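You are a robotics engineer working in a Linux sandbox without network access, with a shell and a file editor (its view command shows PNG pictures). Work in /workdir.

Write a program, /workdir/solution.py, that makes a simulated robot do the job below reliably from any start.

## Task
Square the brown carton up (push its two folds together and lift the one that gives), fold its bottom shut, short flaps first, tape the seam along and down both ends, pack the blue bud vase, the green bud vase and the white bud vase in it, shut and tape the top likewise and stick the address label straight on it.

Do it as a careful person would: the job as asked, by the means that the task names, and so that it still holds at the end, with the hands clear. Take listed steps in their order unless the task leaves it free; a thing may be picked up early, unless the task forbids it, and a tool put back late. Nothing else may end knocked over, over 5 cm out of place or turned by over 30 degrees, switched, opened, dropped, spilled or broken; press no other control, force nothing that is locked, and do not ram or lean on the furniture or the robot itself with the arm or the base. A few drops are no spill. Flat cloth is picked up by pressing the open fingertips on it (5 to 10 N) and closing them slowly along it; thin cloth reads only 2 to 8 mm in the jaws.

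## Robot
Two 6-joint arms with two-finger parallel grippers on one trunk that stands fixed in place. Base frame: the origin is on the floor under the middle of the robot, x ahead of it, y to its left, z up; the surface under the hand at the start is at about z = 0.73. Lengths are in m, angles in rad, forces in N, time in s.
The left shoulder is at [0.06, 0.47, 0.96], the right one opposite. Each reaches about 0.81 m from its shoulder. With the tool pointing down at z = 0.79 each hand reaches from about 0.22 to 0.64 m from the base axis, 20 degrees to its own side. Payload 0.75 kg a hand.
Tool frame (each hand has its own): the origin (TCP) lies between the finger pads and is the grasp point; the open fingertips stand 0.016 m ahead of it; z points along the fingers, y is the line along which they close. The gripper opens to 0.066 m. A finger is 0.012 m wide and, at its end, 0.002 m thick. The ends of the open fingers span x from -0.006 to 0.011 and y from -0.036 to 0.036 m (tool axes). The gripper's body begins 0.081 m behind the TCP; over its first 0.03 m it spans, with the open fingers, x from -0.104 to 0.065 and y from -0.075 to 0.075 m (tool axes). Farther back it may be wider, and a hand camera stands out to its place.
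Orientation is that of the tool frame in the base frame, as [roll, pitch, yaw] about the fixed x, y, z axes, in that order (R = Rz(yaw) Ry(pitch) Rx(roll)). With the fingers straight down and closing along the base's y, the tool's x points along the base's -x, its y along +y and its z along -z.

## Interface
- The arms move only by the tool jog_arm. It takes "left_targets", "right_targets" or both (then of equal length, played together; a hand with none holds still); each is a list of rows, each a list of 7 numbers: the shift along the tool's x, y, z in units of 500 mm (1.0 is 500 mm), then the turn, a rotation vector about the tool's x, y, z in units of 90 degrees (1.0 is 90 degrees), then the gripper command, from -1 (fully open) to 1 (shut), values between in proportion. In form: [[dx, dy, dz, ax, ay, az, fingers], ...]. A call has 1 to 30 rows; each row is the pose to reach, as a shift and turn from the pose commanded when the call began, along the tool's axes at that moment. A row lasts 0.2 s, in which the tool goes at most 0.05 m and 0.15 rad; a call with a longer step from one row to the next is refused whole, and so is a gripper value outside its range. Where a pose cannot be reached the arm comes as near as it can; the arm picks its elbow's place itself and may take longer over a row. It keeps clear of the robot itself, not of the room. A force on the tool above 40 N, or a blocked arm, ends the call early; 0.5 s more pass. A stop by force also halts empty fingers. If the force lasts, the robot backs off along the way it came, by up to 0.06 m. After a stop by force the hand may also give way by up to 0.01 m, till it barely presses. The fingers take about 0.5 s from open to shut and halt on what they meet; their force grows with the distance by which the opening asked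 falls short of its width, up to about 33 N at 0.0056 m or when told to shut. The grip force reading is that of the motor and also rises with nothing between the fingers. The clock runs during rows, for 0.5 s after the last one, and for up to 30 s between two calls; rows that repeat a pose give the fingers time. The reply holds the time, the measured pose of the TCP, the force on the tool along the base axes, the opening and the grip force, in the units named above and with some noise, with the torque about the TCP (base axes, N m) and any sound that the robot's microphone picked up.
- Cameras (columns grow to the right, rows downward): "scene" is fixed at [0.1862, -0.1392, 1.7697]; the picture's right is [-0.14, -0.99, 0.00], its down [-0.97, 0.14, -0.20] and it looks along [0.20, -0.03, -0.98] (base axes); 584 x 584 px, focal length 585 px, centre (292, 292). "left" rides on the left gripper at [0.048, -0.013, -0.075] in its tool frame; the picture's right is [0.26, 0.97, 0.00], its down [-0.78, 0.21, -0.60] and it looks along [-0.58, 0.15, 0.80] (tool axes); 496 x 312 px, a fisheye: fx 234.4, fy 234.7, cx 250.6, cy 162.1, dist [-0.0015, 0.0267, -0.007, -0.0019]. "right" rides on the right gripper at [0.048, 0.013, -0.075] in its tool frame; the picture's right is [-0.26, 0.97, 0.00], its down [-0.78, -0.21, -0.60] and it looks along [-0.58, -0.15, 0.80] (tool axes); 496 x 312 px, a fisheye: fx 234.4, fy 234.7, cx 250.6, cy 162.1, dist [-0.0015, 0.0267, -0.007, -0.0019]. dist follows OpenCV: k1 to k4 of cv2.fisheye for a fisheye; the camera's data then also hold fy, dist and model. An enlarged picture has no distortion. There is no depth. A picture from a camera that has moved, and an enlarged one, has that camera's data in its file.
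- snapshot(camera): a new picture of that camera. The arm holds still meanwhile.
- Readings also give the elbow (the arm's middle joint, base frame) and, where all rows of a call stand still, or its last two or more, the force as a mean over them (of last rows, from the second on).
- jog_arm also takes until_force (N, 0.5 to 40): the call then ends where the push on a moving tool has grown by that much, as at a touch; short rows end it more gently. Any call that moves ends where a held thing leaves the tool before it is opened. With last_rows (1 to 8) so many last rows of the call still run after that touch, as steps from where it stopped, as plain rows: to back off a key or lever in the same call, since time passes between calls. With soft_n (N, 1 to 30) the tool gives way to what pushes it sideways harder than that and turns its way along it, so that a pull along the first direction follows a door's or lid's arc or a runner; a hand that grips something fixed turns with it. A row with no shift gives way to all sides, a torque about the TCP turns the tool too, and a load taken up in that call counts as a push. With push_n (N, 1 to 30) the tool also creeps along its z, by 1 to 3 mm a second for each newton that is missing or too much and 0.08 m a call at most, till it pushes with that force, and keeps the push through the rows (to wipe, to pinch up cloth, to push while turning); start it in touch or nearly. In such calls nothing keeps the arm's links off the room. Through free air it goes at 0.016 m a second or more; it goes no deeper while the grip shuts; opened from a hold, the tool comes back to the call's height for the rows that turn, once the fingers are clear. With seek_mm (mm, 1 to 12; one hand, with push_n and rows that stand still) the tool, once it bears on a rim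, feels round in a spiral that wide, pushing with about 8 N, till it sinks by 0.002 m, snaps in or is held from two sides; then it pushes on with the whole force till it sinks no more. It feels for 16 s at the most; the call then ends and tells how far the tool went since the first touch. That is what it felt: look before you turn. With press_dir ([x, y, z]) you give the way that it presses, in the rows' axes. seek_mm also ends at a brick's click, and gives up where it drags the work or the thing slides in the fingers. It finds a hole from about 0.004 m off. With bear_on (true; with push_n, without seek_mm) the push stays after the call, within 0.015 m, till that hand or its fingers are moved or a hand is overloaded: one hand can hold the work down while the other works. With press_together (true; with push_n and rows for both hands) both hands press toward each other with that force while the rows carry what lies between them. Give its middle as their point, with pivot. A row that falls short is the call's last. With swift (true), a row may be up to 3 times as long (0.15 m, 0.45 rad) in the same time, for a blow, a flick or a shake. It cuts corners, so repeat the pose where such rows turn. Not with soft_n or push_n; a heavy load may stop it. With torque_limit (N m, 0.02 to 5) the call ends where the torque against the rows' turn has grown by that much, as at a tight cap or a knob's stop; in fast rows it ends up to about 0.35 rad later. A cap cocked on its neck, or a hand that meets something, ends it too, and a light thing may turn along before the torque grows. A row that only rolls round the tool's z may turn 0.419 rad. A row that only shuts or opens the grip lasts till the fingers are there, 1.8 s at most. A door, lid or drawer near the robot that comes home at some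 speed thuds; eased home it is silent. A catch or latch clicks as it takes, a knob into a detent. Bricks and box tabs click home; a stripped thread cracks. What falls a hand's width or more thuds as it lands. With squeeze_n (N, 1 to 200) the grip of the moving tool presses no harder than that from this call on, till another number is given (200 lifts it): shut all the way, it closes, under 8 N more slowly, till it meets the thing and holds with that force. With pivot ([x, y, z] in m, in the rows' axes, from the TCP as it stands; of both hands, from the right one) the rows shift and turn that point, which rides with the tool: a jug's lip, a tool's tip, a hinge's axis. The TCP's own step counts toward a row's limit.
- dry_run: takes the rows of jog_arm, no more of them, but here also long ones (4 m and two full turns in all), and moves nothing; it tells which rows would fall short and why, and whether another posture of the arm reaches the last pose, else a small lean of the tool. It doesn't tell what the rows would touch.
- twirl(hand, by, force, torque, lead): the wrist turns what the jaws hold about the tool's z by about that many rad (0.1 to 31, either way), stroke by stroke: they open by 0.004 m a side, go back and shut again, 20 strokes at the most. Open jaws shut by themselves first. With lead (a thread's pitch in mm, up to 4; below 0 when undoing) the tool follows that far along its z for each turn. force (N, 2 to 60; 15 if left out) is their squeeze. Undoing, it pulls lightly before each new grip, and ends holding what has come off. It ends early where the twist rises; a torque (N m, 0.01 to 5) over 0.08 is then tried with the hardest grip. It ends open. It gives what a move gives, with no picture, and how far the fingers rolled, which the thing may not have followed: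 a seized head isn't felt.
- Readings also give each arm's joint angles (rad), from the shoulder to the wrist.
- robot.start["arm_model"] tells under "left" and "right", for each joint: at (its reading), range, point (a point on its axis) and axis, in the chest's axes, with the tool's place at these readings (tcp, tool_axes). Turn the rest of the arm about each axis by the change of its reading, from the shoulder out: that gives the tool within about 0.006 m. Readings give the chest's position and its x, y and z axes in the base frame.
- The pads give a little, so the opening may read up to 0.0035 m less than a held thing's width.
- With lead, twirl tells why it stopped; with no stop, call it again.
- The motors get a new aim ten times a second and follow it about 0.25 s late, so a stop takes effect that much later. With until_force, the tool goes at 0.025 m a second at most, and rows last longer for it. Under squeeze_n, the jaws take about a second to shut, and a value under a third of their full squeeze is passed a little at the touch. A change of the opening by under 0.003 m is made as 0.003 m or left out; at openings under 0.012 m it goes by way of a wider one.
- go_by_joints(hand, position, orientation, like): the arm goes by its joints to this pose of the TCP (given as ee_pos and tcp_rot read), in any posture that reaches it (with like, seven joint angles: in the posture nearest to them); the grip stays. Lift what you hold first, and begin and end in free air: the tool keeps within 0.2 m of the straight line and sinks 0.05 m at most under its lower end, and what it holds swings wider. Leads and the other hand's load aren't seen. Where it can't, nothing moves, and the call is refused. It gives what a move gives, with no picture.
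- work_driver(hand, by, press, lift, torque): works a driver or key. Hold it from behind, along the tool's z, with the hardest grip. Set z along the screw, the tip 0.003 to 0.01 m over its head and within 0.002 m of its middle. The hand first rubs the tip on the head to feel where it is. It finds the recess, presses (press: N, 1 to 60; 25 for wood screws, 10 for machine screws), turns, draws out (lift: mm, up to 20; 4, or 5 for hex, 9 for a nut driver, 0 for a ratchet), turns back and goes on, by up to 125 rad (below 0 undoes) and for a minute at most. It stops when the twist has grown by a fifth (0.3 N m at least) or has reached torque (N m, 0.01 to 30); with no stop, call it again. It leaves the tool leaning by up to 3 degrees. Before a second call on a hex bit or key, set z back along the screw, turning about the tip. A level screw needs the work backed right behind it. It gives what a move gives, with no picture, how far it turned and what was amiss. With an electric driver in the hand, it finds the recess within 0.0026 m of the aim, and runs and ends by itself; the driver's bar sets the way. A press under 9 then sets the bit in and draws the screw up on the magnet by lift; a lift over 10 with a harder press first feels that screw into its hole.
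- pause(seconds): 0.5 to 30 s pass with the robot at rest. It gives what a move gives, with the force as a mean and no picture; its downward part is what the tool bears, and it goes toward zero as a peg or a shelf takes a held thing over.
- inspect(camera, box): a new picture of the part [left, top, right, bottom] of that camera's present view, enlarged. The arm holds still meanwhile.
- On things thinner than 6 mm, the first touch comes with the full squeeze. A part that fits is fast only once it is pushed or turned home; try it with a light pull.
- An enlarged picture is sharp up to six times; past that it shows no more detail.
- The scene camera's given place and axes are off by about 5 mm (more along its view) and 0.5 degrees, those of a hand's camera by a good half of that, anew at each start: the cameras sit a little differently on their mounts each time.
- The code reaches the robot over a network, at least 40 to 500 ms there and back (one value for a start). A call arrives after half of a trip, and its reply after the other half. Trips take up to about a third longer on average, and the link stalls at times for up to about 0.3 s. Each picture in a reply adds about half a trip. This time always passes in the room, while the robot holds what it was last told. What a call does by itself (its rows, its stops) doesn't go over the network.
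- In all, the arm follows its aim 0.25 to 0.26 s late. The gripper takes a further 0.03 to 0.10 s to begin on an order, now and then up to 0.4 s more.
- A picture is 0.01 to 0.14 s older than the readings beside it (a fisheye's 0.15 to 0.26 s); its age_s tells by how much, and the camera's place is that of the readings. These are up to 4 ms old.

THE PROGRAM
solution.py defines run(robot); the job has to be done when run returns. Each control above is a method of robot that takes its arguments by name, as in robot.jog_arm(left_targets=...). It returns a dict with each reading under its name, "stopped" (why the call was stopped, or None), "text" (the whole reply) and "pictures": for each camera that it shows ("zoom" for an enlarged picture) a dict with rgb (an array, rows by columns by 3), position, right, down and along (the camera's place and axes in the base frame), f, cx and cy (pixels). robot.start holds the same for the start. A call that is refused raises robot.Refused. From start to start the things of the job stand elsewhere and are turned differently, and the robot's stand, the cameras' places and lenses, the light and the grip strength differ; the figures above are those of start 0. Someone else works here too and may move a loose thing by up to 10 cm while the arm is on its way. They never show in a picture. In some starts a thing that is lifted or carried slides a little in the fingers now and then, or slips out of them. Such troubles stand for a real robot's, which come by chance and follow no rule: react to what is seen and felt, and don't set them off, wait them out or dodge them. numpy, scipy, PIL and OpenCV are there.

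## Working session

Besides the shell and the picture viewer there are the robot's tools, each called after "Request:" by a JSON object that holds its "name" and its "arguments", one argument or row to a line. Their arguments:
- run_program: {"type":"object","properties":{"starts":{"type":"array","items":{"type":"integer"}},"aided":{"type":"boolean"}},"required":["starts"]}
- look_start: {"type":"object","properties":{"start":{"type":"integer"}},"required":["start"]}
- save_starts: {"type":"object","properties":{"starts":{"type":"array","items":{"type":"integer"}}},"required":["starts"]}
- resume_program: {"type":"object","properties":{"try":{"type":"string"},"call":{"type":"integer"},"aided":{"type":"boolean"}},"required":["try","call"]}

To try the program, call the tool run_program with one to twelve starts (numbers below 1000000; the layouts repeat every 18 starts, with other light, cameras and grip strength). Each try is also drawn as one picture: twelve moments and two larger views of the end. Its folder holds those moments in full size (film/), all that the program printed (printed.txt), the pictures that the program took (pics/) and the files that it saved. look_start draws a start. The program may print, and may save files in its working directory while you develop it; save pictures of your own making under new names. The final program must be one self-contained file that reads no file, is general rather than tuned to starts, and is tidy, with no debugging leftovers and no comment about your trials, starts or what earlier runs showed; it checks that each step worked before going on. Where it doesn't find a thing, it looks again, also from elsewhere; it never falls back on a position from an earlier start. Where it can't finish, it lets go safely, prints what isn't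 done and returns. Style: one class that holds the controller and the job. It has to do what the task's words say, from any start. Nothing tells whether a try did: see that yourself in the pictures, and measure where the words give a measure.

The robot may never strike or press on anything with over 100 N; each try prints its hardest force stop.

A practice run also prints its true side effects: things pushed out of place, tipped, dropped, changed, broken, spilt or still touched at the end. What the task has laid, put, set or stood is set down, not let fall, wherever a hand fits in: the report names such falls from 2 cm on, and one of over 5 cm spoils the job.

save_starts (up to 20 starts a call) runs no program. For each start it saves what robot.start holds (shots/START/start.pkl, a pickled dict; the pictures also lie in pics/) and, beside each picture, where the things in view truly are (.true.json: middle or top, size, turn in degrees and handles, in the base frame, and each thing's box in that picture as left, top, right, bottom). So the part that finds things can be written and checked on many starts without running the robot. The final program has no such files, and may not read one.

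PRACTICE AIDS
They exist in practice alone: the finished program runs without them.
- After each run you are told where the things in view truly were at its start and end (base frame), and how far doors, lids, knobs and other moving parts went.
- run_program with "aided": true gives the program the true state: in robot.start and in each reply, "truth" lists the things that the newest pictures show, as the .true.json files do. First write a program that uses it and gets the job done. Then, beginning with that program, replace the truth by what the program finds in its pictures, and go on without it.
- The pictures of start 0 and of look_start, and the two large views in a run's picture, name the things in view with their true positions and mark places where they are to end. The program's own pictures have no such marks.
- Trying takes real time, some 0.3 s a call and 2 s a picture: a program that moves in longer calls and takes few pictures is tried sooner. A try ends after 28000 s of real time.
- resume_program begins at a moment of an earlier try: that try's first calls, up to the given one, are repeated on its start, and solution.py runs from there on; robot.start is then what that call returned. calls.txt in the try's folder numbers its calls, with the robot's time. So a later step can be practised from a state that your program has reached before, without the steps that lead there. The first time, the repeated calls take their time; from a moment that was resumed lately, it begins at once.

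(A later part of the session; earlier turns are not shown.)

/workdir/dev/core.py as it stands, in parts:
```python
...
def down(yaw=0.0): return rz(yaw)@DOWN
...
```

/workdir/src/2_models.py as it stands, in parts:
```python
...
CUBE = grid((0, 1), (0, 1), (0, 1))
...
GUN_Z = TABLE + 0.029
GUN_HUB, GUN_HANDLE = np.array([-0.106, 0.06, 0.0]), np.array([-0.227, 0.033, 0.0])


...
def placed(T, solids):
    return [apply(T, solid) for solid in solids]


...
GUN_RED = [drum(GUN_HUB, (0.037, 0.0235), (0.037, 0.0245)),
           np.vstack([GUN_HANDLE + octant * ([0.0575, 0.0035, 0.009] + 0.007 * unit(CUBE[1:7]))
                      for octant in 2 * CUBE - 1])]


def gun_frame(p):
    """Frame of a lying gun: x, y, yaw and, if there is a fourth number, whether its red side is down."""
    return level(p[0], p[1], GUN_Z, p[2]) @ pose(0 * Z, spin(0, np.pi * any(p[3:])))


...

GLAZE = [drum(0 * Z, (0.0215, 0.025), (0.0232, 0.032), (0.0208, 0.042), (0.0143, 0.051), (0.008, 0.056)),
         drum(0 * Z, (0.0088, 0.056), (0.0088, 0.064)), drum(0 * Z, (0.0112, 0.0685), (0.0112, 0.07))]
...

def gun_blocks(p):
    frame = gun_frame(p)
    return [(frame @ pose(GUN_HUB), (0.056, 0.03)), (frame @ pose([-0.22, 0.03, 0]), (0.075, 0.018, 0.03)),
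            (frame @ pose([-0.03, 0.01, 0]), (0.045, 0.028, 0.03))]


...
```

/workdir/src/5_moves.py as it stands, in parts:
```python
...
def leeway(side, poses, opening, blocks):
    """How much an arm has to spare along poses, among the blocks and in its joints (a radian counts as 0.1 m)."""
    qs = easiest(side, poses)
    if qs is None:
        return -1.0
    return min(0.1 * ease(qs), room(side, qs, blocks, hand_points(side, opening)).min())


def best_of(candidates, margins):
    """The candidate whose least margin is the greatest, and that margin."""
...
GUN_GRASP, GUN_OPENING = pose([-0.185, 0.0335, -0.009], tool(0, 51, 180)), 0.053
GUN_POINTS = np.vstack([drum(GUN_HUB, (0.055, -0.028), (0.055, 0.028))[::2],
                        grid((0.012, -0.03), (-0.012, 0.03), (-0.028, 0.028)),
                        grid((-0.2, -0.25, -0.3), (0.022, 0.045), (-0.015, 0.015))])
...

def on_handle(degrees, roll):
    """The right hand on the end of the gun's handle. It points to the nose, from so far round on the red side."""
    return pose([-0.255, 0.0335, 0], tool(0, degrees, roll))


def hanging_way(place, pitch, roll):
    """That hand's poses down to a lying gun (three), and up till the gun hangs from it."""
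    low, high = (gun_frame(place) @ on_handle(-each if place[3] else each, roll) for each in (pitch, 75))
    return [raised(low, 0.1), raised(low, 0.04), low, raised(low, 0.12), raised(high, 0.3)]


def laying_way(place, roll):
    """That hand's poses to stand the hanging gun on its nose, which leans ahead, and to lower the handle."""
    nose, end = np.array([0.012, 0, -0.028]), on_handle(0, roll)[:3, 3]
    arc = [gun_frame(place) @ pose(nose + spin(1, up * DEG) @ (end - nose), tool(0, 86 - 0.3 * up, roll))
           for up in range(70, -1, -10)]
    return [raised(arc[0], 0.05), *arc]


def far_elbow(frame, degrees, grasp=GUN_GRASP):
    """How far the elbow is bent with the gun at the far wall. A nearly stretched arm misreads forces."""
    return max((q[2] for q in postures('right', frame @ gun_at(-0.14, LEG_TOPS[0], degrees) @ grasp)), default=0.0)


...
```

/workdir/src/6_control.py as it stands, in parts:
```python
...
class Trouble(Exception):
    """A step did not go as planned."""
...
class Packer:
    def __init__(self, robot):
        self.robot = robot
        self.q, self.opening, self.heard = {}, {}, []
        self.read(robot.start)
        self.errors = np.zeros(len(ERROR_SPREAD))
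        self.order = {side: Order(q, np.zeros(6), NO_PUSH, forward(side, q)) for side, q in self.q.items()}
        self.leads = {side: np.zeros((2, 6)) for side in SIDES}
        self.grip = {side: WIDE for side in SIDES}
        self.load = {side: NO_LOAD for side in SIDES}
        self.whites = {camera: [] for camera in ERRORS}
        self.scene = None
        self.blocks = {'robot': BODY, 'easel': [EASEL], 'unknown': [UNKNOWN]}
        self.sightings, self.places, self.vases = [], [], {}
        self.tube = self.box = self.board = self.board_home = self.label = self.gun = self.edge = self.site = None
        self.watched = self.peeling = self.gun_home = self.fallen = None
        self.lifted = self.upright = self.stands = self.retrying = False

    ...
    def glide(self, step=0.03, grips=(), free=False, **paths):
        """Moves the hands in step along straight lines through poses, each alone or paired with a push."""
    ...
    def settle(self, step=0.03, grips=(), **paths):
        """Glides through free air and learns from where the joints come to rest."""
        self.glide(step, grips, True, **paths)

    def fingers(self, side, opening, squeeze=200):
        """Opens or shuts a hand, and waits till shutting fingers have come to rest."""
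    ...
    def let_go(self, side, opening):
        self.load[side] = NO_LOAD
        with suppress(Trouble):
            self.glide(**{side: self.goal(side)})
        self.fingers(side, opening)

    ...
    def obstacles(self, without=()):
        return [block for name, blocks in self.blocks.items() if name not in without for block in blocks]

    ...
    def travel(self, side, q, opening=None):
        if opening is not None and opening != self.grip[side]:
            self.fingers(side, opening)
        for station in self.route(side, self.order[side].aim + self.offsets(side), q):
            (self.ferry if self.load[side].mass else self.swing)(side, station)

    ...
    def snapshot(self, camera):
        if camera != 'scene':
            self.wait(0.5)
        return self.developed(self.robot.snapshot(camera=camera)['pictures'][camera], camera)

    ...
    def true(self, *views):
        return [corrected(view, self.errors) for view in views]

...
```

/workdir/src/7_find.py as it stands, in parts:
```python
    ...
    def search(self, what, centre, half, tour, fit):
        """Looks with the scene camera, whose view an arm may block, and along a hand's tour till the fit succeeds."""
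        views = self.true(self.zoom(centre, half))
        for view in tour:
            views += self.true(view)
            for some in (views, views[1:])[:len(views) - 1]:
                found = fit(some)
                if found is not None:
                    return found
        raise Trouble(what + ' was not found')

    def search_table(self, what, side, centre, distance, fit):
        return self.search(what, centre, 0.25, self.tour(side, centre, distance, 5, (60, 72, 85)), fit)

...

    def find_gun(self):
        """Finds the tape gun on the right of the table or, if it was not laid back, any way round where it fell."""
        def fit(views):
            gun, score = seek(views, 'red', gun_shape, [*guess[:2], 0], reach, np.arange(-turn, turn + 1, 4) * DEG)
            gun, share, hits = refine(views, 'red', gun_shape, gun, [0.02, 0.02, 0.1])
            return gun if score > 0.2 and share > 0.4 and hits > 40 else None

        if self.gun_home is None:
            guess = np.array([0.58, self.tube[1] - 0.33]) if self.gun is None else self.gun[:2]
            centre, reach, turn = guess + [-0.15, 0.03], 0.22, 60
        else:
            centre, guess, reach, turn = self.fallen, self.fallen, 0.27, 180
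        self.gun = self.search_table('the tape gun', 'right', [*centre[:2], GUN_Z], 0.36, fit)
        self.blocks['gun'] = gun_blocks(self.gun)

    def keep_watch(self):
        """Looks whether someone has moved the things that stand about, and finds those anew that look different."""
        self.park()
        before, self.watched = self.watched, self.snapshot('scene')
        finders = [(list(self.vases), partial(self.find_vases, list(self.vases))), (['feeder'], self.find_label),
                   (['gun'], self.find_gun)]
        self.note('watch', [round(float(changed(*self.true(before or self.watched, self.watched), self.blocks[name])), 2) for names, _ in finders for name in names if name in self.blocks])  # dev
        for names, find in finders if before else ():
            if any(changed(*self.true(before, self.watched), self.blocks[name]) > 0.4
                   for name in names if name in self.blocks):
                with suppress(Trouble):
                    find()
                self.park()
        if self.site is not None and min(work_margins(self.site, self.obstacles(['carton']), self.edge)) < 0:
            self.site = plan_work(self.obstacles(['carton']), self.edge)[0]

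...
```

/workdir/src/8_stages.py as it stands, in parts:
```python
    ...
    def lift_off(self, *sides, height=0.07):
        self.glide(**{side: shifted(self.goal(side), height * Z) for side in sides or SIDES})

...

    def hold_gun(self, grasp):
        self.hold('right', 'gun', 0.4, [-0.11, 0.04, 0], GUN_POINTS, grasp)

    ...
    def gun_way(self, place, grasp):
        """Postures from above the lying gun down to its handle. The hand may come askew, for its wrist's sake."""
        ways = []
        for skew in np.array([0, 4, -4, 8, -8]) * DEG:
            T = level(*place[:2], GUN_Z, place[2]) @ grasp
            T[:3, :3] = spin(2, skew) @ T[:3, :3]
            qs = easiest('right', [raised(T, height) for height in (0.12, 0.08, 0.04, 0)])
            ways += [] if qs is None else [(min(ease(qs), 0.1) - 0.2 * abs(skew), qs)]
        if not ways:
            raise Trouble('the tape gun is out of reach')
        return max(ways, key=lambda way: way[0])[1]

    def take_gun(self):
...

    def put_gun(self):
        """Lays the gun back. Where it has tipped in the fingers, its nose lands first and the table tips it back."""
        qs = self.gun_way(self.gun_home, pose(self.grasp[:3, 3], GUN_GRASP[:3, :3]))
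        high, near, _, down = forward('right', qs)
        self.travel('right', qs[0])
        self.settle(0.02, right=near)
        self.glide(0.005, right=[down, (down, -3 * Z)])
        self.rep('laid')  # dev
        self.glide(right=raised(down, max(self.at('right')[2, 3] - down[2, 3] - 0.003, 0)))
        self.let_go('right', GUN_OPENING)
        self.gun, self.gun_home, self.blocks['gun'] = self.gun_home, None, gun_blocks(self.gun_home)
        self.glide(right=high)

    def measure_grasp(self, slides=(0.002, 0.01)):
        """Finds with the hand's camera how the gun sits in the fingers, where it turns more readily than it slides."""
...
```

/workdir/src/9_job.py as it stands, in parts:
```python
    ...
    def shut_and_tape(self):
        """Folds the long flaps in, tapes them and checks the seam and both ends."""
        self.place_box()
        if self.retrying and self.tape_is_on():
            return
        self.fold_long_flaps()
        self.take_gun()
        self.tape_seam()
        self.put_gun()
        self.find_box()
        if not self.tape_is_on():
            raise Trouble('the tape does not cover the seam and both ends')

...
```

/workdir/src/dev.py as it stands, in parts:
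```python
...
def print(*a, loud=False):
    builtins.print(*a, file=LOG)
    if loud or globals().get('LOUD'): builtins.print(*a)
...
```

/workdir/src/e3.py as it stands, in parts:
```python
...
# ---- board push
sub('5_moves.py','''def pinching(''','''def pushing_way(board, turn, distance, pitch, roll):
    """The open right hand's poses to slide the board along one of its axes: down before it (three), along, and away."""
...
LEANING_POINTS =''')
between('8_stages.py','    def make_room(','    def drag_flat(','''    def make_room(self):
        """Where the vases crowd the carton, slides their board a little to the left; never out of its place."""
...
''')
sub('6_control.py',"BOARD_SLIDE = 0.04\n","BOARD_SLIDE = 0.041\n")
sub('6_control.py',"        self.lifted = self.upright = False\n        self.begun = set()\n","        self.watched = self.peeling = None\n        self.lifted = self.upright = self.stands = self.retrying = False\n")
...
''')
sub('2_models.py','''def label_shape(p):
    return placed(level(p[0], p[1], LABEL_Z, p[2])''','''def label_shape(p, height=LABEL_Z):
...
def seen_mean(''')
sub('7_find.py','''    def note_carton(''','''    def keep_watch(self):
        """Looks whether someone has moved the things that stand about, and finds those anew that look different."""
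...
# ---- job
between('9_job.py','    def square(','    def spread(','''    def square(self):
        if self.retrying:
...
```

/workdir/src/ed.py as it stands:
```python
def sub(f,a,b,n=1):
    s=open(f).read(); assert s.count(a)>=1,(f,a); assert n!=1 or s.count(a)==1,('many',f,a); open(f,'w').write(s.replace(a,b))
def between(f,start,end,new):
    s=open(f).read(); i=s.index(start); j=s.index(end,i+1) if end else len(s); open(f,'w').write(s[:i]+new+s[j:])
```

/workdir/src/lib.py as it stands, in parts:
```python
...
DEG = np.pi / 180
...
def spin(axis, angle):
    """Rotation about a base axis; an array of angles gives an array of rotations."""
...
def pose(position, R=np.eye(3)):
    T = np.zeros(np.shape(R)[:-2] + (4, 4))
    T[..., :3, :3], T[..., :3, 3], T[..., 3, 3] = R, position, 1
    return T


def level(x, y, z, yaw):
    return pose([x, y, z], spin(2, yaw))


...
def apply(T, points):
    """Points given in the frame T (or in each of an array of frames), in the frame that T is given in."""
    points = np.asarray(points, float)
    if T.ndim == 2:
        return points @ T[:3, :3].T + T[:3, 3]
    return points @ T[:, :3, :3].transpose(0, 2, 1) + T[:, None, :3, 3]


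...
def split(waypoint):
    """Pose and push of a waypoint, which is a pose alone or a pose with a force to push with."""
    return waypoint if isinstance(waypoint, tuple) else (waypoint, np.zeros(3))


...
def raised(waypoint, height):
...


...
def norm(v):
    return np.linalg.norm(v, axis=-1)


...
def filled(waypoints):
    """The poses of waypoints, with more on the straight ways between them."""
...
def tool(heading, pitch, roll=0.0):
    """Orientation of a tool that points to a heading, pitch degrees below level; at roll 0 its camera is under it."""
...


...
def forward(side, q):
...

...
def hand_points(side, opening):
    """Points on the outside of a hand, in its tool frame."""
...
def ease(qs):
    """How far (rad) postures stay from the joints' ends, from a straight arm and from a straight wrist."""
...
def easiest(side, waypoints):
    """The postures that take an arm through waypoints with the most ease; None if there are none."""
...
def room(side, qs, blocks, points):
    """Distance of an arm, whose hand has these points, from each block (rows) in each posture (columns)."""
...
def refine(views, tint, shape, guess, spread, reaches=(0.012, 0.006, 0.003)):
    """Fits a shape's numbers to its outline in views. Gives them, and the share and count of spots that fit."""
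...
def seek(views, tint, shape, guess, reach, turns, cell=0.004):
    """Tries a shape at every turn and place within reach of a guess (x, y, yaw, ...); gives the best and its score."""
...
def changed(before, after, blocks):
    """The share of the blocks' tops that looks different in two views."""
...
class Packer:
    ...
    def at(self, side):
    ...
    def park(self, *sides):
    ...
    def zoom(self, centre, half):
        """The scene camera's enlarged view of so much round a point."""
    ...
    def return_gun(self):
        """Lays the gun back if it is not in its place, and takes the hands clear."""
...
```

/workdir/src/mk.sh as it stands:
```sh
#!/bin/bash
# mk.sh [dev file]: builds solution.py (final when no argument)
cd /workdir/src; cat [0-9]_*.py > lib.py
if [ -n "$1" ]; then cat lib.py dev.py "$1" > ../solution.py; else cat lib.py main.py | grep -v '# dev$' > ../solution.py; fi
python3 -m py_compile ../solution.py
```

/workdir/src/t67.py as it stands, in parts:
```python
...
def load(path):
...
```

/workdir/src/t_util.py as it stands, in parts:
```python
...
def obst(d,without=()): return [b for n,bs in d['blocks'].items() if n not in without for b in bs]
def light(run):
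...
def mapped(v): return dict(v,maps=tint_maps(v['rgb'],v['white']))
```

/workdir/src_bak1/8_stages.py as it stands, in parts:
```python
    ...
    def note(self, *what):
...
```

View /workdir/view/a.png

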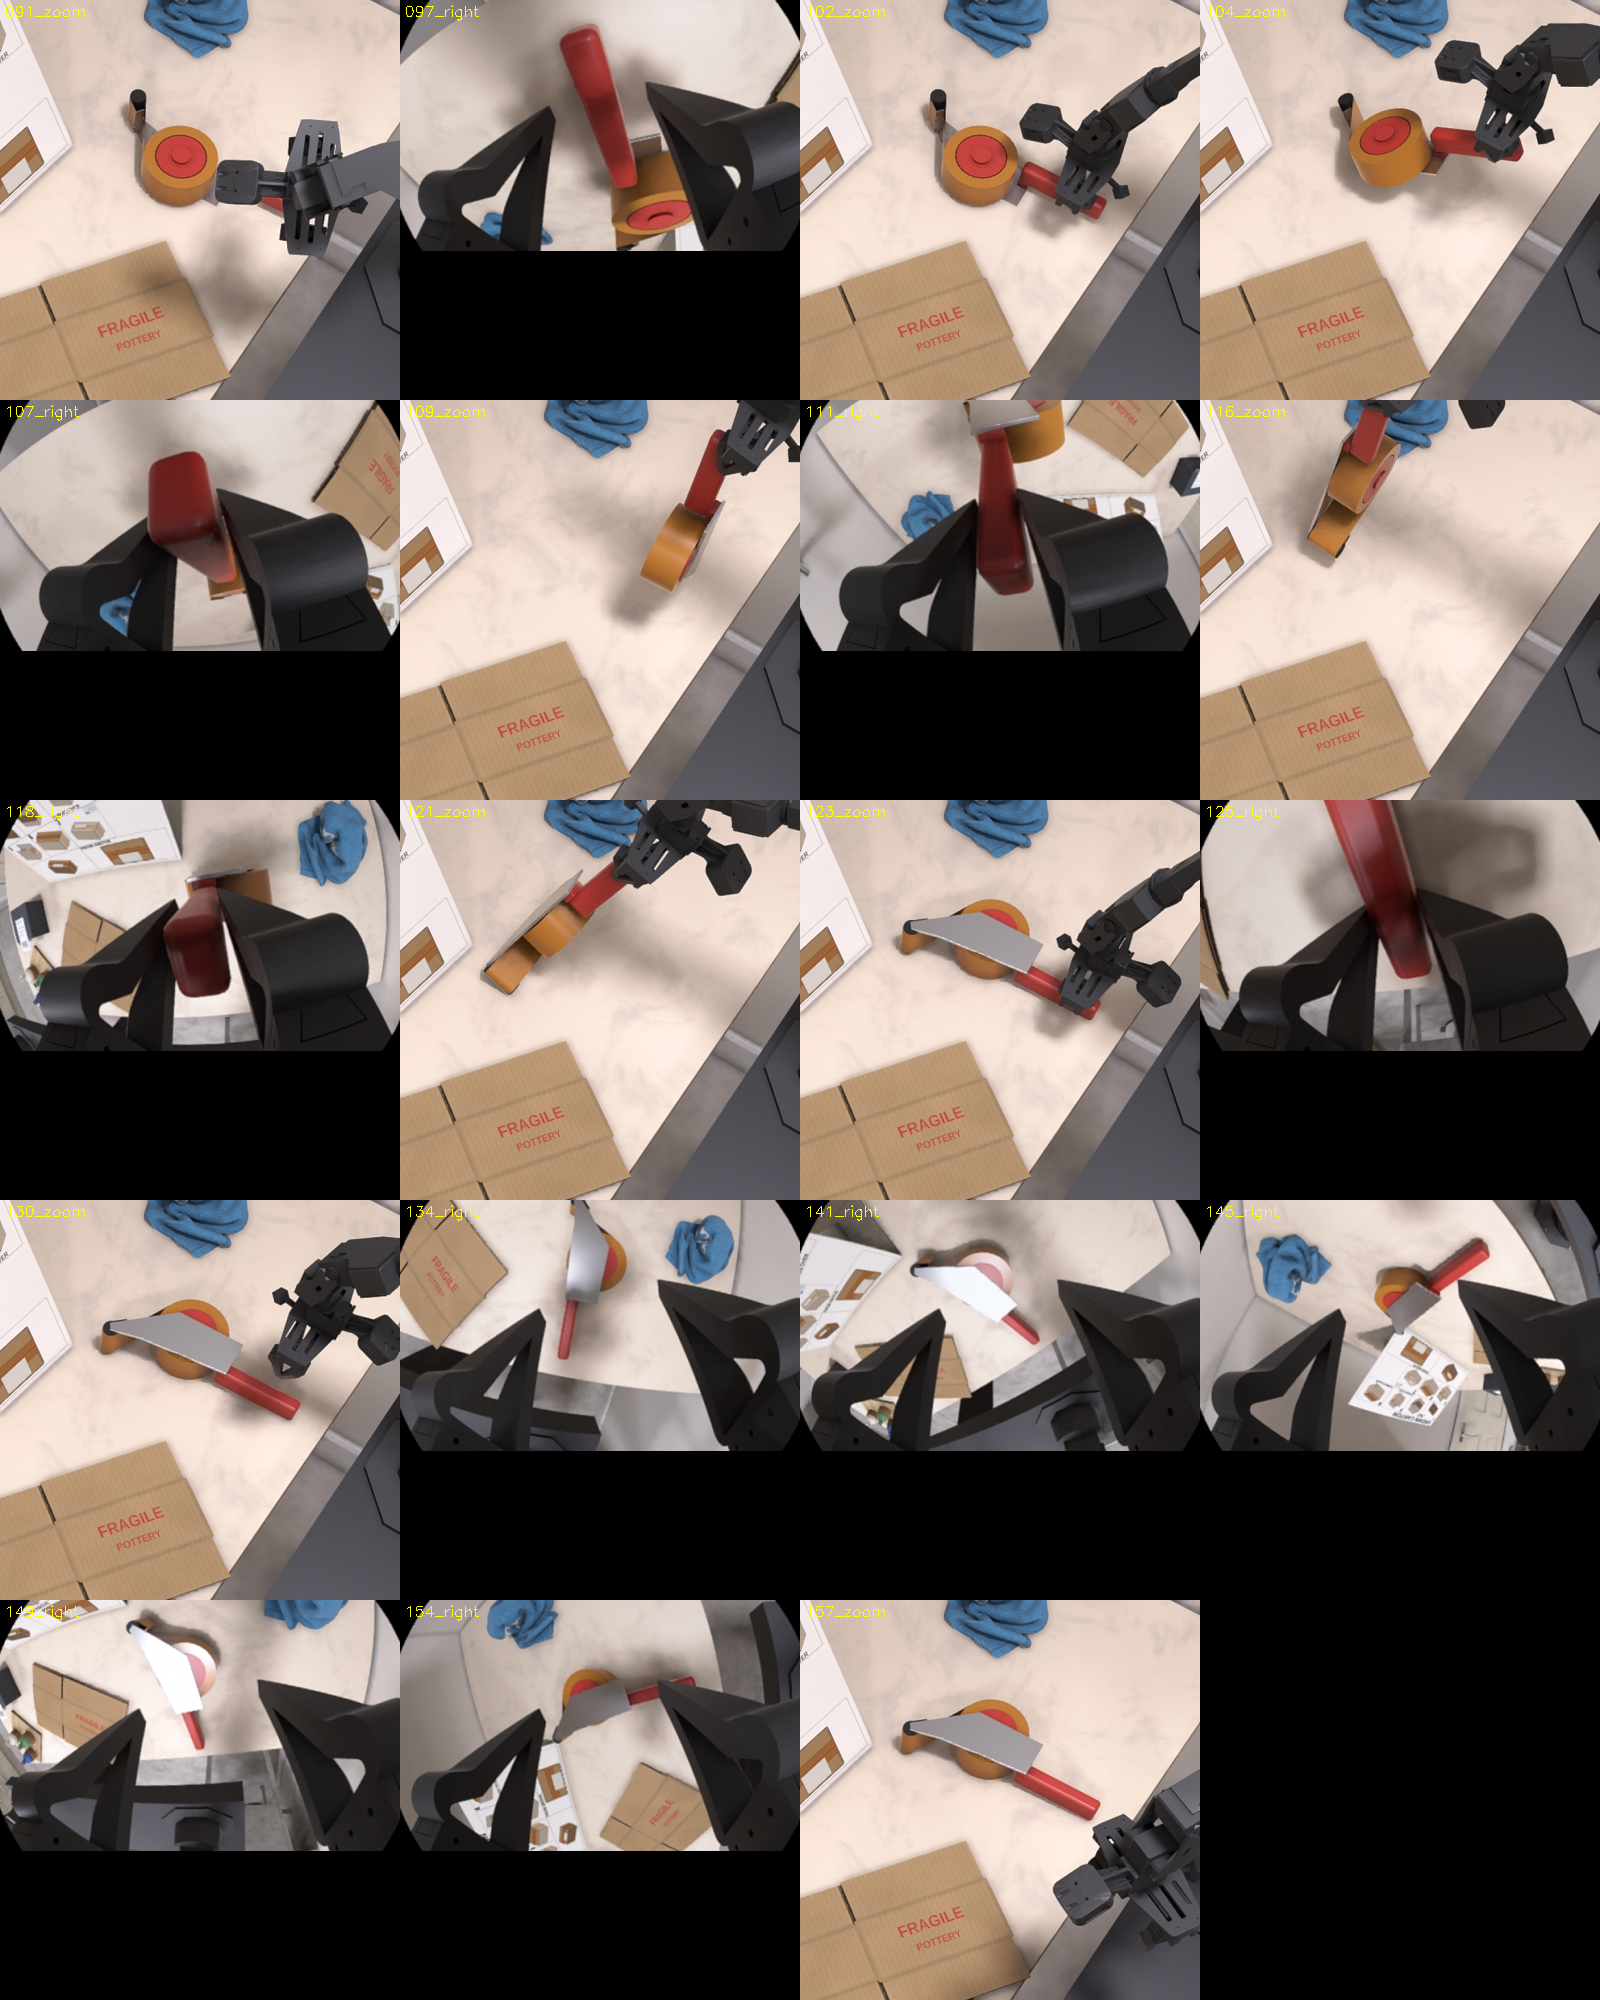

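```bash
cd /workdir/src; sed -i '3d' t70.py; python3 t70.py && echo ok
```

```text
[ 0.591 -0.452  0.077] 0.47703180212014135 135
ok
```

View /workdir/view/a.png

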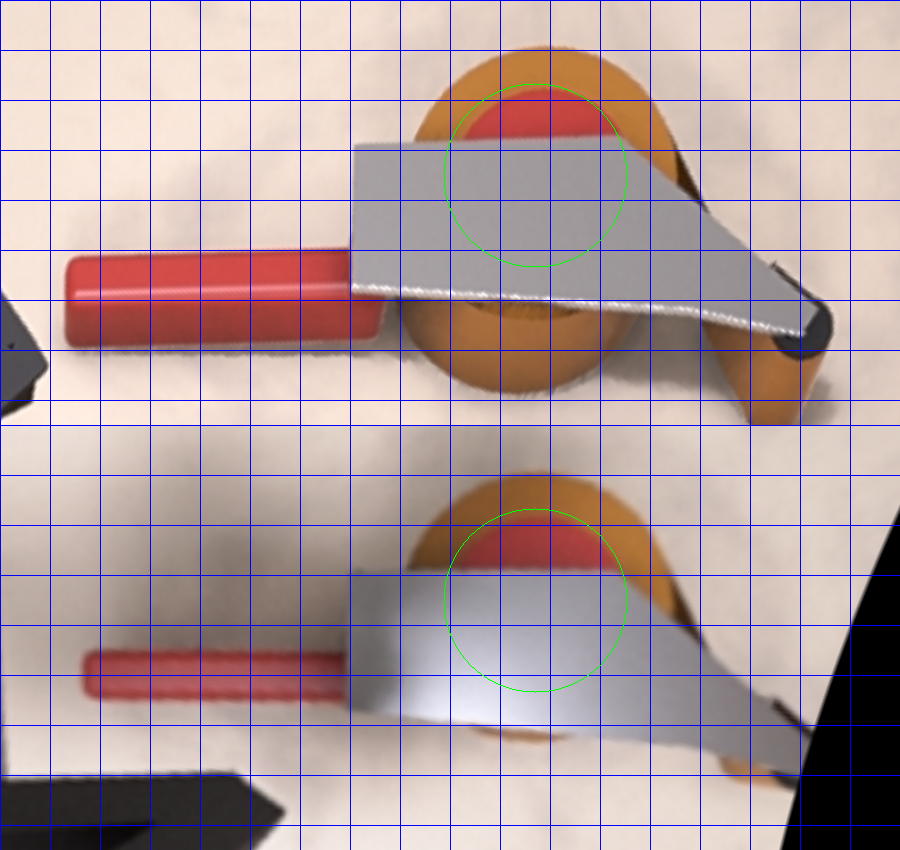

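```bash
cd /workdir/src; python3 - <<'EOF'
from ed import *
between('2_models.py','def gun_frame(','GLAZE = [','''# Where it lies the wrong way up, its plate hides most of the hub, and the handle sinks to the table.
GUN_BACK = [np.maximum(GUN_RED[0] * [1, 1, -1], [-1, 0.073, -1]), np.minimum(GUN_RED[1] + 0.008 * Z, [-0.174, 1, 1])]


def gun_frame(p, flipped=False):
    return level(p[0], p[1], GUN_Z, p[2]) @ pose(0 * Z, spin(0, np.pi * flipped))


def gun_shape(p, flipped=False):
    return placed(gun_frame(p, flipped), GUN_BACK if flipped else GUN_RED)


''')
sub('2_models.py','''for octant in 2 * CUBE - 1])]


# Where it''','''for octant in 2 * CUBE - 1])]
# Where it''')
sub('2_models.py','''def gun_blocks(p):
    frame = gun_frame(p)''','''def gun_blocks(p, flipped=False):
    frame = gun_frame(p, flipped)''')
sub('2_models.py','''GUN_HUB, GUN_HANDLE = np.array([-0.106, 0.06, 0.0]), np.array([-0.227, 0.033, 0.0])''','''GUN_HUB, GUN_HANDLE = np.array([-0.106, 0.06, 0.0]), np.array([-0.227, 0.033, 0.0])
GUN_MASS, GUN_CENTRE = 0.4, np.array([-0.11, 0.04, 0.0])''')
between('5_moves.py','def on_handle(','def far_elbow(','''def on_handle(degrees, roll):
    """The right hand on the end of the gun's handle. It points to the nose, from so far round on the red side."""
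    return pose([-0.255, 0.0335, 0], tool(0, degrees, roll))


def hanging_way(place, flipped, pitch, roll):
    """That hand's poses down to a lying gun (three), and up till the gun hangs from it."""
    low, high = (gun_frame(place, flipped) @ on_handle(-each if flipped else each, roll) for each in (pitch, 75))
    return [raised(low, 0.1), raised(low, 0.04), raised(low, -0.004 - 0.005 * flipped), raised(low, 0.12),
            raised(high, 0.3)]


def laying_way(place, roll):
    """That hand's poses to stand the hanging gun on its nose and then to lower the handle round it."""
    def hand(up):
        handle = spin(1, up * DEG) @ [np.interp(up, [50, 84], [-0.272, -0.262]), 0.0335, 0.024]
        return gun_frame(place) @ pose(handle - 0.028 * Z, tool(0, 86 - 0.27 * up, roll))

    return [raised(hand(84), 0.04), *map(hand, range(84, -1, -7))]


''')
sub('6_control.py','self.lifted = self.upright = self.stands = self.retrying = False','self.lifted = self.upright = self.stands = self.flipped = self.retrying = False')
sub('7_find.py','for some in (views, views[1:])[:len(views) - 1]:','for some in (views, views[1:], views[-1:])[:len(views) - 1]:')
between('7_find.py','    def find_gun(self):','    def keep_watch(','''    def find_gun(self):
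        """Finds the tape gun on the right of the table or, if it was not laid back, any way up round where it fell."""
        def fit(views):
            shapes = [partial(gun_shape, flipped=flipped) for flipped in faces]
            fits = [seek(views, 'red', shape, [*guess[:2], 0], reach, np.arange(-turn, turn + 1, 4) * DEG)
                    for shape in shapes]
            best = np.argmax([score for _, score in fits])
            gun, share, hits = refine(views, 'red', shapes[best], fits[best][0], [0.02, 0.02, 0.1])
            self.note('gun fit', len(views), gun * [1, 1, 1 / DEG], [round(fit[1], 2) for fit in fits], share, hits)  # dev
            return (gun, faces[best]) if fits[best][1] > 0.2 and share > 0.4 and hits > 40 else None

        if self.gun_home is None:
            guess = np.array([0.58, self.tube[1] - 0.33]) if self.gun is None else self.gun[:2]
            centre, reach, turn, faces = guess + [-0.15, 0.03], 0.22, 60, [False]
        else:
            centre, guess, reach, turn, faces = self.fallen, self.fallen, 0.4, 180, [False, True]
        self.gun, self.flipped = self.search_table('the tape gun', 'right', [*centre[:2], GUN_Z], 0.36, fit)
        self.blocks['gun'] = gun_blocks(self.gun, self.flipped)
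        self.fallen = apply(gun_frame(self.gun, self.flipped), (GUN_HUB + GUN_HANDLE) / 2)

''')
between('8_stages.py','    def hold_gun(self','    def put_gun(self','''    def hold_gun(self, grasp, name='gun'):
        self.hold('right', name, GUN_MASS, GUN_CENTRE, GUN_POINTS, grasp)

    @property
    def grasp(self):
        return self.load['right'].grasp

    def gun_way(self, place, grasp):
        """Postures from above the lying gun down to its handle, if any. The hand may be askew, for its wrist's sake."""
        ways = []
        for skew in np.array([0, 4, -4, 8, -8]) * DEG:
            T = gun_frame(place) @ grasp
            T[:3, :3] = spin(2, skew) @ T[:3, :3]
            qs = easiest('right', [raised(T, height) for height in (0.12, 0.08, 0.04, 0)])
            ways += [] if qs is None else [(min(ease(qs), 0.1) - 0.2 * abs(skew), qs)]
        return max(ways, key=lambda way: way[0], default=(0, None))[1]

    def gun_lies_still(self):
        view, shape = self.true(self.snapshot('right')), partial(gun_shape, flipped=self.flipped)
        _, share, hits = refine(view, 'red', shape, self.gun, [0.005, 0.005, 0.03], (0.008, 0.004))
        self.note('gun near', share, hits)  # dev
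        return share > 0.5 and hits > 8

    def lies_handy(self):
        """Whether the gun lies red side up and so that the hand has room for its working grasp."""
        qs = None if self.flipped else self.gun_way(self.gun, GUN_GRASP)
        if qs is None or self.gun_home is None or norm((self.gun - self.gun_home) * [1, 1, 0.1]) < 0.04:
            return qs is not None
        return ease(qs) > 0 and room('right', qs, self.obstacles(['gun']), hand_points('right', GUN_OPENING)).min() > 0

    def hang_gun(self):
        """Lifts a fallen gun by the end of its handle, so that it turns in the fingers and hangs nose down."""
        def margins(hold):
            yield 0.03 - 0.0002 * (88 - hold[0])
            yield leeway('right', filled(hanging_way(self.gun, self.flipped, *hold)), GUN_OPENING, blocks)
            yield leeway('right', laying_way(self.gun_home, hold[1]), 0, blocks) + 0.01

        self.find_gun()
        blocks = self.obstacles(['gun'])
        hold, margin = best_of(itertools.product((88, 74, 60), (0, 180)), margins)
        self.note('hang', hold, margin)  # dev
        if margin < -0.02:
            raise Trouble('the tape gun is out of reach')
        way = hanging_way(self.gun, self.flipped, *hold)
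        self.reach('right', way, GUN_OPENING)
        self.settle(0.015, right=way[1])
        if not self.gun_lies_still():
            raise Trouble('the tape gun has been moved')
        self.settle(0.01, right=way[2])
        self.fingers('right', 0)
        self.hold_gun(on_handle(0, hold[1]), 'hanging gun')
        self.glide(0.012, right=way[3:])

    def lay_gun(self):
        """Lays the hanging gun down in its place, red side up."""
        way = laying_way(self.gun_home, 180 * (self.grasp[1, 1] < 0))
        self.reach('right', way)
        self.glide(0.01, right=way[1:])
        self.let_go('right', GUN_OPENING)
        self.lift_off('right', height=0.1)
        self.fallen, self.blocks['gun'] = apply(gun_frame(self.gun_home), GUN_HUB), gun_blocks(self.gun_home)

    def take_gun(self):
        for _ in range(4):
            self.find_gun()
            if not self.lies_handy():
                self.gun_home = self.gun if self.gun_home is None else self.gun_home
                self.hang_gun()
                self.lay_gun()
                continue
            qs = self.gun_way(self.gun, GUN_GRASP)
            self.travel('right', qs[0], GUN_OPENING)
            self.note('gun q', qs[0], qs[-1], ease(qs))  # dev
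            self.settle(0.02, right=forward('right', qs[2]))
            if self.gun_lies_still():
                break
            self.glide(right=forward('right', qs[0]))
        else:
            raise Trouble('the tape gun does not lie ready to be taken')
        self.settle(0.01, right=forward('right', qs[3]))
        self.fingers('right', 0)
        self.note('handle', self.opening['right'], self.robot.last['right_grasp_force'])  # dev
        self.hold_gun(GUN_GRASP)
        self.gun_home = self.gun if self.gun_home is None else self.gun_home
        self.glide(0.012, right=forward('right', qs[0]))
        self.measure_grasp([0.01])

''')
sub('9_job.py','''                self.put_gun()
            elif''','''                self.put_gun()
            elif self.load[side].name == 'hanging gun':
                self.lay_gun()
            elif''')
EOF
./mk.sh x/all.py; cat > t69.py <<'EOF'
from t_util import *
print(on_handle(0,0)[1,1],on_handle(0,180)[1,1])
for f in sorted(glob.glob('/workdir/runs/13[35]_*/m1.pkl')+glob.glob('/workdir/runs/129_*/m1.pkl')):
    d=pickle.load(open(f,'rb')); g=d['gun']; B=obst(d,['gun','carton'])
    print(f.split('/')[-2],g*[1,1,1/DEG],'lay',[float(round(leeway('right',filled(laying_way(g,r)),0.0,B),3)) for r in (0,180)])
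V,D=light('144_start4048'); vs=[mapped(x) for x in V[-6:]]
for some in [[v] for v in vs]+[vs[:2],vs,[mapped(V[0])]]:
    t=time.time(); shapes=[partial(gun_shape,flipped=f) for f in (False,True)]
    fits=[seek(some,'red',s,[0.45,-0.5,0],0.4,np.arange(-180,181,4)*DEG) for s in shapes]
    b=np.argmax([s for _,s in fits]); print(b,[round(s,2) for _,s in fits],refine(some,'red',shapes[b],fits[b][0],[0.02,0.02,0.1]),round(time.time()-t,1))
EOF
python3 t69.py | cut -c1-200
```

```text
1.0 -1.0
129_start4042 [ 0.561 -0.516 17.903] lay [0.024, 0.024]
129_start4043 [ 0.568 -0.672 22.444] lay [0.052, 0.052]
129_start4044 [ 0.512 -0.72  -8.48 ] lay [0.002, 0.02]
129_start4045 [  0.564  -0.672 -14.275] lay [0.024, 0.001]
129_start4046 [ 0.568 -0.572 -8.902] lay [0.019, -0.006]
129_start4047 [ 0.554 -0.595 -1.986] lay [0.018, 0.013]
133_start4030 [ 0.589 -0.522  3.689] lay [0.022, 0.005]
133_start4031 [ 0.629 -0.588  5.39 ] lay [0.034, 0.023]
133_start4032 [  0.568  -0.692 -17.73 ] lay [0.026, -0.003]
133_start4033 [  0.641  -0.607 -16.608] lay [0.037, 0.006]
133_start4034 [ 0.654 -0.533 12.286] lay [0.038, 0.025]
133_start4035 [ 0.612 -0.643 -9.06 ] lay [0.031, 0.003]
135_start4036 [ 0.621 -0.668  3.588] lay [0.041, 0.036]
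135_start4037 [  0.578  -0.506 -16.242] lay [0.027, 0.027]
135_start4038 [  0.557  -0.587 -11.084] lay [0.018, -0.005]
135_start4039 [ 0.574 -0.665  9.607] lay [0.038, 0.038]
135_start4040 [ 0.567 -0.531  9.231] lay [0.02, 0.02]
135_start4041 [ 0.589 -0.438 -2.819] lay [0.025, 0.015]
1 [0.17, 0.28] (array([ 0.59 , -0.447,  0.097]), 0.5142857142857142, 36) 0.7
1 [0.17, 0.17] (array([ 0.099, -0.538, -3.125]), 0.18055555555555555, 13) 0.7
1 [0.31, 0.61] (array([ 0.595, -0.446,  0.099]), 0.8450704225352113, 60) 0.7
1 [0.18, 0.18] (array([ 0.591, -0.45 ,  0.089]), 0.21428571428571427, 15) 0.6
1 [0.19, 0.35] (array([ 0.589, -0.452,  0.071]), 0.6, 42) 0.7
1 [0.31, 0.53] (array([ 0.592, -0.458,  0.049]), 0.6714285714285714, 47) 0.6
1 [0.11, 0.21] (array([ 0.59 , -0.447,  0.098]), 0.39285714285714285, 55) 1.3
1 [0.16, 0.32] (array([ 0.591, -0.447,  0.098]), 0.46335697399527187, 196) 3.9
0 [0.44, 0.25] (array([ 0.591, -0.522,  0.067]), 0.5172413793103449, 45) 0.7
```

```bash
cd /workdir/src; python3 - <<'EOF'
from ed import *
sub('8_stages.py','''        """Postures from above the lying gun down to its handle, if any. The hand may be askew, for its wrist's sake."""''','''        """Postures from above the lying gun down to its handle. The hand may come askew, for its wrist's sake."""''')
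sub('8_stages.py','''        return max(ways, key=lambda way: way[0], default=(0, None))[1]
''','''        if not ways:
            raise Trouble('the tape gun is out of reach')
        return max(ways, key=lambda way: way[0])[1]
''')
between('8_stages.py','    def lies_handy(','    def hang_gun(','''    def lies_badly(self):
        """Whether a fallen gun lies the wrong way up, or so that the hand has no room for its working grasp."""
        way = [raised(gun_frame(self.gun) @ GUN_GRASP, height) for height in (0.12, 0.06, 0)]
        strayed = norm((self.gun - self.gun_home) * [1, 1, 0.1]) > 0.04
        return self.flipped or strayed and leeway('right', way, GUN_OPENING, self.obstacles(['gun'])) < 0.005

''')
sub('8_stages.py','''            if not self.lies_handy():
                self.gun_home = self.gun if self.gun_home is None else self.gun_home
''','''            if self.gun_home is not None and self.lies_badly():
''')
sub('7_find.py','''        for names, find in finders if before else ():
            if any(changed(*self.true(before, self.watched), self.blocks[name]) > 0.4
                   for name in names if name in self.blocks):
''','''        for names, find in finders if self.edge else ():
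            if any(name not in self.blocks or changed(*self.true(before, self.watched), self.blocks[name]) > 0.4
                   for name in names):
''')
sub('7_find.py','''"""Looks whether someone has moved the things that stand about, and finds those anew that look different."""''','''"""Looks whether someone has moved the things that stand about, and finds those anew that are moved or lost."""''')
EOF
cat > x/g2.py <<'EOF'
STATE='144_start4048/flipped'
def gun(J,tag):
    J.zoom(np.array([0.45,-0.5,0.8]),0.3)
    for t in J.robot.things:
        if t['name']=='red tape gun':
            r=J.robot.last
            print(tag,np.round(t['centre'],3),'h',np.round(t['handles'][0],3),'tilt',t['tilt'],'yaw',t['yaw'],'tcp',J.at('right')[:3,3],'open',J.opening['right'],np.round(r['right_force']),loud=True)
def drop_at(J,place,flip):
    """test only: moves the gun to an odd place"""
    J.find_gun(); home=J.gun_home; J.gun_home=J.gun_home if home is not None else J.gun
    J.hang_gun(); roll=180*((J.grasp[1,1]<0)!=flip)
    way=laying_way(place,roll); print('leeway',leeway('right',way,0,J.obstacles(['gun','carton'])),loud=True)
    J.reach('right',way); J.glide(0.01,right=way[1:7]); gun(J,'mid'); J.glide(0.01,right=way[7:])
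    J.let_go('right',GUN_OPENING); J.lift_off('right',height=0.1); J.park(); gun(J,'odd')
    J.fallen=np.array([0.45,-0.48,0.8]); J.blocks.pop('gun',None)
def experiment(J):
    J.gun_home=J.gun.copy(); J.fallen=np.array([0.45,-0.48,0.8]); J.flipped=False; del J.blocks['gun']
    J.keep_watch(); J.return_gun(); gun(J,'home')
    drop_at(J,np.array([0.33,-0.66,-130*DEG]),True)
    J.keep_watch(); J.return_gun(); gun(J,'home')
    drop_at(J,np.array([0.30,-0.55,170*DEG]),False)
    J.keep_watch(); J.return_gun(); gun(J,'home')
EOF
./mk.sh x/g2.py
```

```text
(no output)
```

Request:
{"name": "resume_program", "arguments": {
  "try": "144_start4048",
  "call": 132,
  "aided": true
}}

```text
start 4048: the program ran to its end; ended at 511 s after 205 calls; force stops 2, the hardest at 40 N; side effects: none; picture: runs/145_start4048/film.png
truly, at the start (base frame, m): brown carton middle [0.457, -0.114, 0.732], turned -125.0 degrees; bud vase middle [0.313, 0.179, 0.777], turned 133.0 degrees; brown carton inside top [0.422, -0.09, 0.798], turned -125.0 degrees; bud vase middle [0.384, 0.114, 0.777], turned 133.0 degrees; bud vase middle [0.405, 0.206, 0.777], turned 133.0 degrees; address label middle [0.55, 0.105, 0.805], turned -88.0 degrees; brown carton back bottom flap middle [0.316, -0.174, 0.74], turned to 0.0 degrees (shut 90.0, open 0.0); brown carton front bottom flap middle [0.39, -0.067, 0.732], turned to 0.0 degrees (shut 90.0, open 0.0); brown carton left bottom flap middle [0.413, -0.041, 0.738], turned to 0.0 degrees (shut 90.0, open 0.0); brown carton back wall middle [0.383, -0.221, 0.74], turned to 178.0 degrees (shut 90.0, open 0.0); vase board middle [0.377, 0.173, 0.736], turned -47.0 degrees; brown carton left wall middle [0.477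, -0.085, 0.738], turned to 2.0 degrees (shut 90.0, open 0.0); brown carton back top flap middle [0.45, -0.267, 0.74], turned to 0.0 degrees (shut 90.0, open 0.0); brown carton front top flap middle [0.524, -0.16, 0.732], turned to 0.0 degrees (shut 90.0, open 0.0); brown carton left top flap middle [0.54, -0.129, 0.738], turned to 0.0 degrees (shut 90.0, open 0.0); label feeder middle [0.582, 0.106, 0.767], turned -88.0 degrees
truly, at the end (base frame, m): bud vase middle [0.313, 0.179, 0.777], turned 133.0 degrees; brown carton inside top [0.422, -0.09, 0.798], turned -125.0 degrees; bud vase middle [0.384, 0.114, 0.777], turned 133.0 degrees; bud vase middle [0.405, 0.206, 0.777], turned 133.0 degrees; address label middle [0.55, 0.105, 0.805], turned -88.0 degrees; red tape gun middle [0.435, -0.628, 0.759], turned 169.0 degrees; brown carton right top flap middle [0.426, -0.294, 0.734], turned to -0.0 degrees (shut 90.0, open 0.0); brown carton back top flap middle [0.45, -0.267, 0.74], turned to 0.0 degrees (shut 90.0, open 0.0); brown carton right wall middle [0.363, -0.25, 0.734], turned to 2.0 degrees (shut 90.0, open 0.0); vase board middle [0.377, 0.173, 0.736], turned -47.0 degrees; brown carton back wall middle [0.383, -0.221, 0.74], turned to 178.0 degrees (shut 90.0, open 0.0); brown carton back bottom flap middle [0.316, -0.174, 0.74], turned to 0.0 degrees (shut 90.0, open 0.0); blue t-shirt middle [0.628, -0.776, 0.762], its own corners (two of the hem, then the upper outer ends) [[0.549, -0.78, 0.731], [0.621, -0.772, 0.731], [0.677, -0.874, 0.731], [0.573, -0.699, 0.731]], the middle of its top edge [0.712, -0.798, 0.735], 20% lying open; brown carton front top flap middle [0.524, -0.16, 0.732], turned to 0.0 degrees (shut 90.0, open 0.0)
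truly, parts that move: brown carton back bottom flap turns from 90 (shut) to 0 (open) degrees: 0 at the start, 0 to 0 on the way, 0 at the end; brown carton front bottom flap turns from 90 (shut) to 0 (open) degrees: 0 at the start, 0 to 0 on the way, 0 at the end; brown carton left bottom flap turns from 90 (shut) to 0 (open) degrees: 0 at the start, 0 to 0 on the way, 0 at the end; brown carton back wall turns from 90 (shut) to 0 (open) degrees: 178 at the start, 178 to 178 on the way, 178 at the end; brown carton left wall turns from 90 (shut) to 0 (open) degrees: 2 at the start, 2 to 2 on the way, 2 at the end; brown carton back top flap turns from 90 (shut) to 0 (open) degrees: 0 at the start, 0 to 0 on the way, 0 at the end; brown carton front top flap turns from 90 (shut) to 0 (open) degrees: 0 at the start, 0 to 0 on the way, 0 at the end; brown carton left top flap turns from 90 (shut) to 0 (open) degrees: 0 at the start, 0 to 0 on the way, 0 at the end
leeway 0.046394011384536304
mid [ 0.387 -0.611  0.852] h [ 0.442 -0.571  0.919] tilt 135 yaw -129.0 tcp [ 0.459 -0.561  0.955] open 0.0218 [-14.   1.  -2.]
leeway 0.003794349537110753
mid [ 0.352 -0.613  0.861] h [ 0.414 -0.608  0.933] tilt 51 yaw 168.0 tcp [ 0.451 -0.61   0.953] open 0.0218 [-15.   4.  -3.]
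Traceback (most recent call last):
  File "solution.py", line 2718, in run
    try: experiment(job)
         ~~~~~~~~~~^^^^^
  File "solution.py", line 2743, in experiment
    J.keep_watch(); J.return_gun(); gun(J,'home')
                    ~~~~~~~~~~~~^^
  File "solution.py", line 2506, in return_gun
    self.take_gun()
    ~~~~~~~~~~~~~^^
  File "solution.py", line 1976, in take_gun
    self.hang_gun()
    ~~~~~~~~~~~~~^^
  File "solution.py", line 1952, in hang_gun
    raise Trouble('the tape gun is out of reach')
<run_path>.Trouble: the tape gun is out of reach

end 510.3 calls 337 real 220 step 1 MB 182
```

```bash
cd /workdir; cut -c1-220 runs/145_start4048/log.txt | head -70
```

```text
   watch [0.0, 0.0, 0.0, 0.0]
   gun fit 2 [ 0.593 -0.458  2.926] [0.29, 0.49] 0.664179104477612 89
   gun fit 2 [ 0.592 -0.458  3.078] [0.27, 0.48] 0.624113475177305 88
   gun fit 2 [ 0.594 -0.457  3.335] [0.24, 0.43] 0.5531914893617021 78
   hang (88, 180) 0.015523923287242784
   gun near 0.7428571428571429 52
   >> 163 ['stopped in row 22 (right hand): the force on the tool passed its limit at 40 N (the readings are from after the stop); the commanded pose is now the m']
   gun fit 2 [ 0.584 -0.523  3.692] [0.71, 0.4] 0.8228571428571428 144
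   gun q [-0.225 -0.077  2.567  1.559  0.223  1.299] [-0.225  0.455  2.577  2.725  0.579  0.071] 0.14314571916850777
   gun near 1.0 60
   handle 0.0224 20.7
   slip [ 1.015 -1.843 -2.342] [-0.62  -9.629 -0.366] [0.93]
  laid l [0.164 0.254 0.987] e[-3  3  2] F[1 0 0] r [ 0.423 -0.499  0.74 ] e[5 2 3] F[-7  3 12]
   gun fit 2 [ 0.598 -0.508  7.731] [0.74] 0.9190751445086706 159
   gun fit 2 [ 0.598 -0.507  7.833] [0.56, 0.31] 0.7816091954022989 136
   hang (88, 0) 0.03
   gun near 0.9302325581395349 80
leeway 0.046394011384536304
mid [ 0.387 -0.611  0.852] h [ 0.442 -0.571  0.919] tilt 135 yaw -129.0 tcp [ 0.459 -0.561  0.955] open 0.0218 [-14.   1.  -2.]
   watch [0.0, 0.0, 0.0, 0.0]
   gun fit 2 [   0.405   -0.695 -128.557] [0.35, 0.59] 0.7943262411347518 112
   gun fit 2 [   0.405   -0.695 -128.541] [0.35, 0.63] 0.8085106382978723 114
   gun fit 2 [   0.406   -0.696 -128.246] [0.33, 0.52] 0.6453900709219859 91
   hang (88, 0) 0.013133428306180573
   gun near 1.0 32
   >> 255 ['stopped in row 23 (right hand): the force on the tool passed its limit at 40 N (the readings are from after the stop); the commanded pose is now the m']
   gun fit 2 [ 0.578 -0.508  8.08 ] [0.63, 0.33] 0.8933333333333333 134
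   gun q [-0.233 -0.096  2.59   1.562  0.232  1.283] [-0.233  0.452  2.6    2.72   0.597  0.059] 0.1521048530095393
   gun near 1.0 61
   handle 0.0218 22.1
   slip [ 1.35  -1.859 -2.849] [-0.573 -8.467 -0.158] [0.98]
  laid l [0.164 0.254 0.987] e[-3  3  2] F[ 0 -1  0] r [ 0.429 -0.5    0.739] e[ 5 -1  2] F[-6  0 10]
   gun fit 2 [ 0.601 -0.508  4.174] [0.76] 0.884393063583815 153
   gun fit 2 [ 0.601 -0.508  4.209] [0.58, 0.29] 0.764367816091954 133
   hang (88, 0) 0.03
   gun near 0.9302325581395349 80
leeway 0.003794349537110753
mid [ 0.352 -0.613  0.861] h [ 0.414 -0.608  0.933] tilt 51 yaw 168.0 tcp [ 0.451 -0.61   0.953] open 0.0218 [-15.   4.  -3.]
   watch [0.0, 0.0, 0.0, 0.0]
   gun fit 2 [  0.318  -0.548 169.355] [0.66, 0.44] 0.7616279069767442 131
   gun fit 2 [  0.318  -0.548 169.467] [0.62, 0.44] 0.7790697674418605 134
   gun fit 2 [  0.316  -0.551 170.228] [0.45, 0.4] 0.5523255813953488 95
   hang (88, 0) -1.0
Traceback (most recent call last):
  File "solution.py", line 2718, in run
    try: experiment(job)
         ~~~~~~~~~~^^^^^
  File "solution.py", line 2743, in experiment
    J.keep_watch(); J.return_gun(); gun(J,'home')
                    ~~~~~~~~~~~~^^
  File "solution.py", line 2506, in return_gun
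    self.take_gun()
    ~~~~~~~~~~~~~^^
  File "solution.py", line 1976, in take_gun
    self.hang_gun()
    ~~~~~~~~~~~~~^^
  File "solution.py", line 1952, in hang_gun
    raise Trouble('the tape gun is out of reach')
<run_path>.Trouble: the tape gun is out of reach

end 510.3 calls 337 real 220 step 1 MB 182
```

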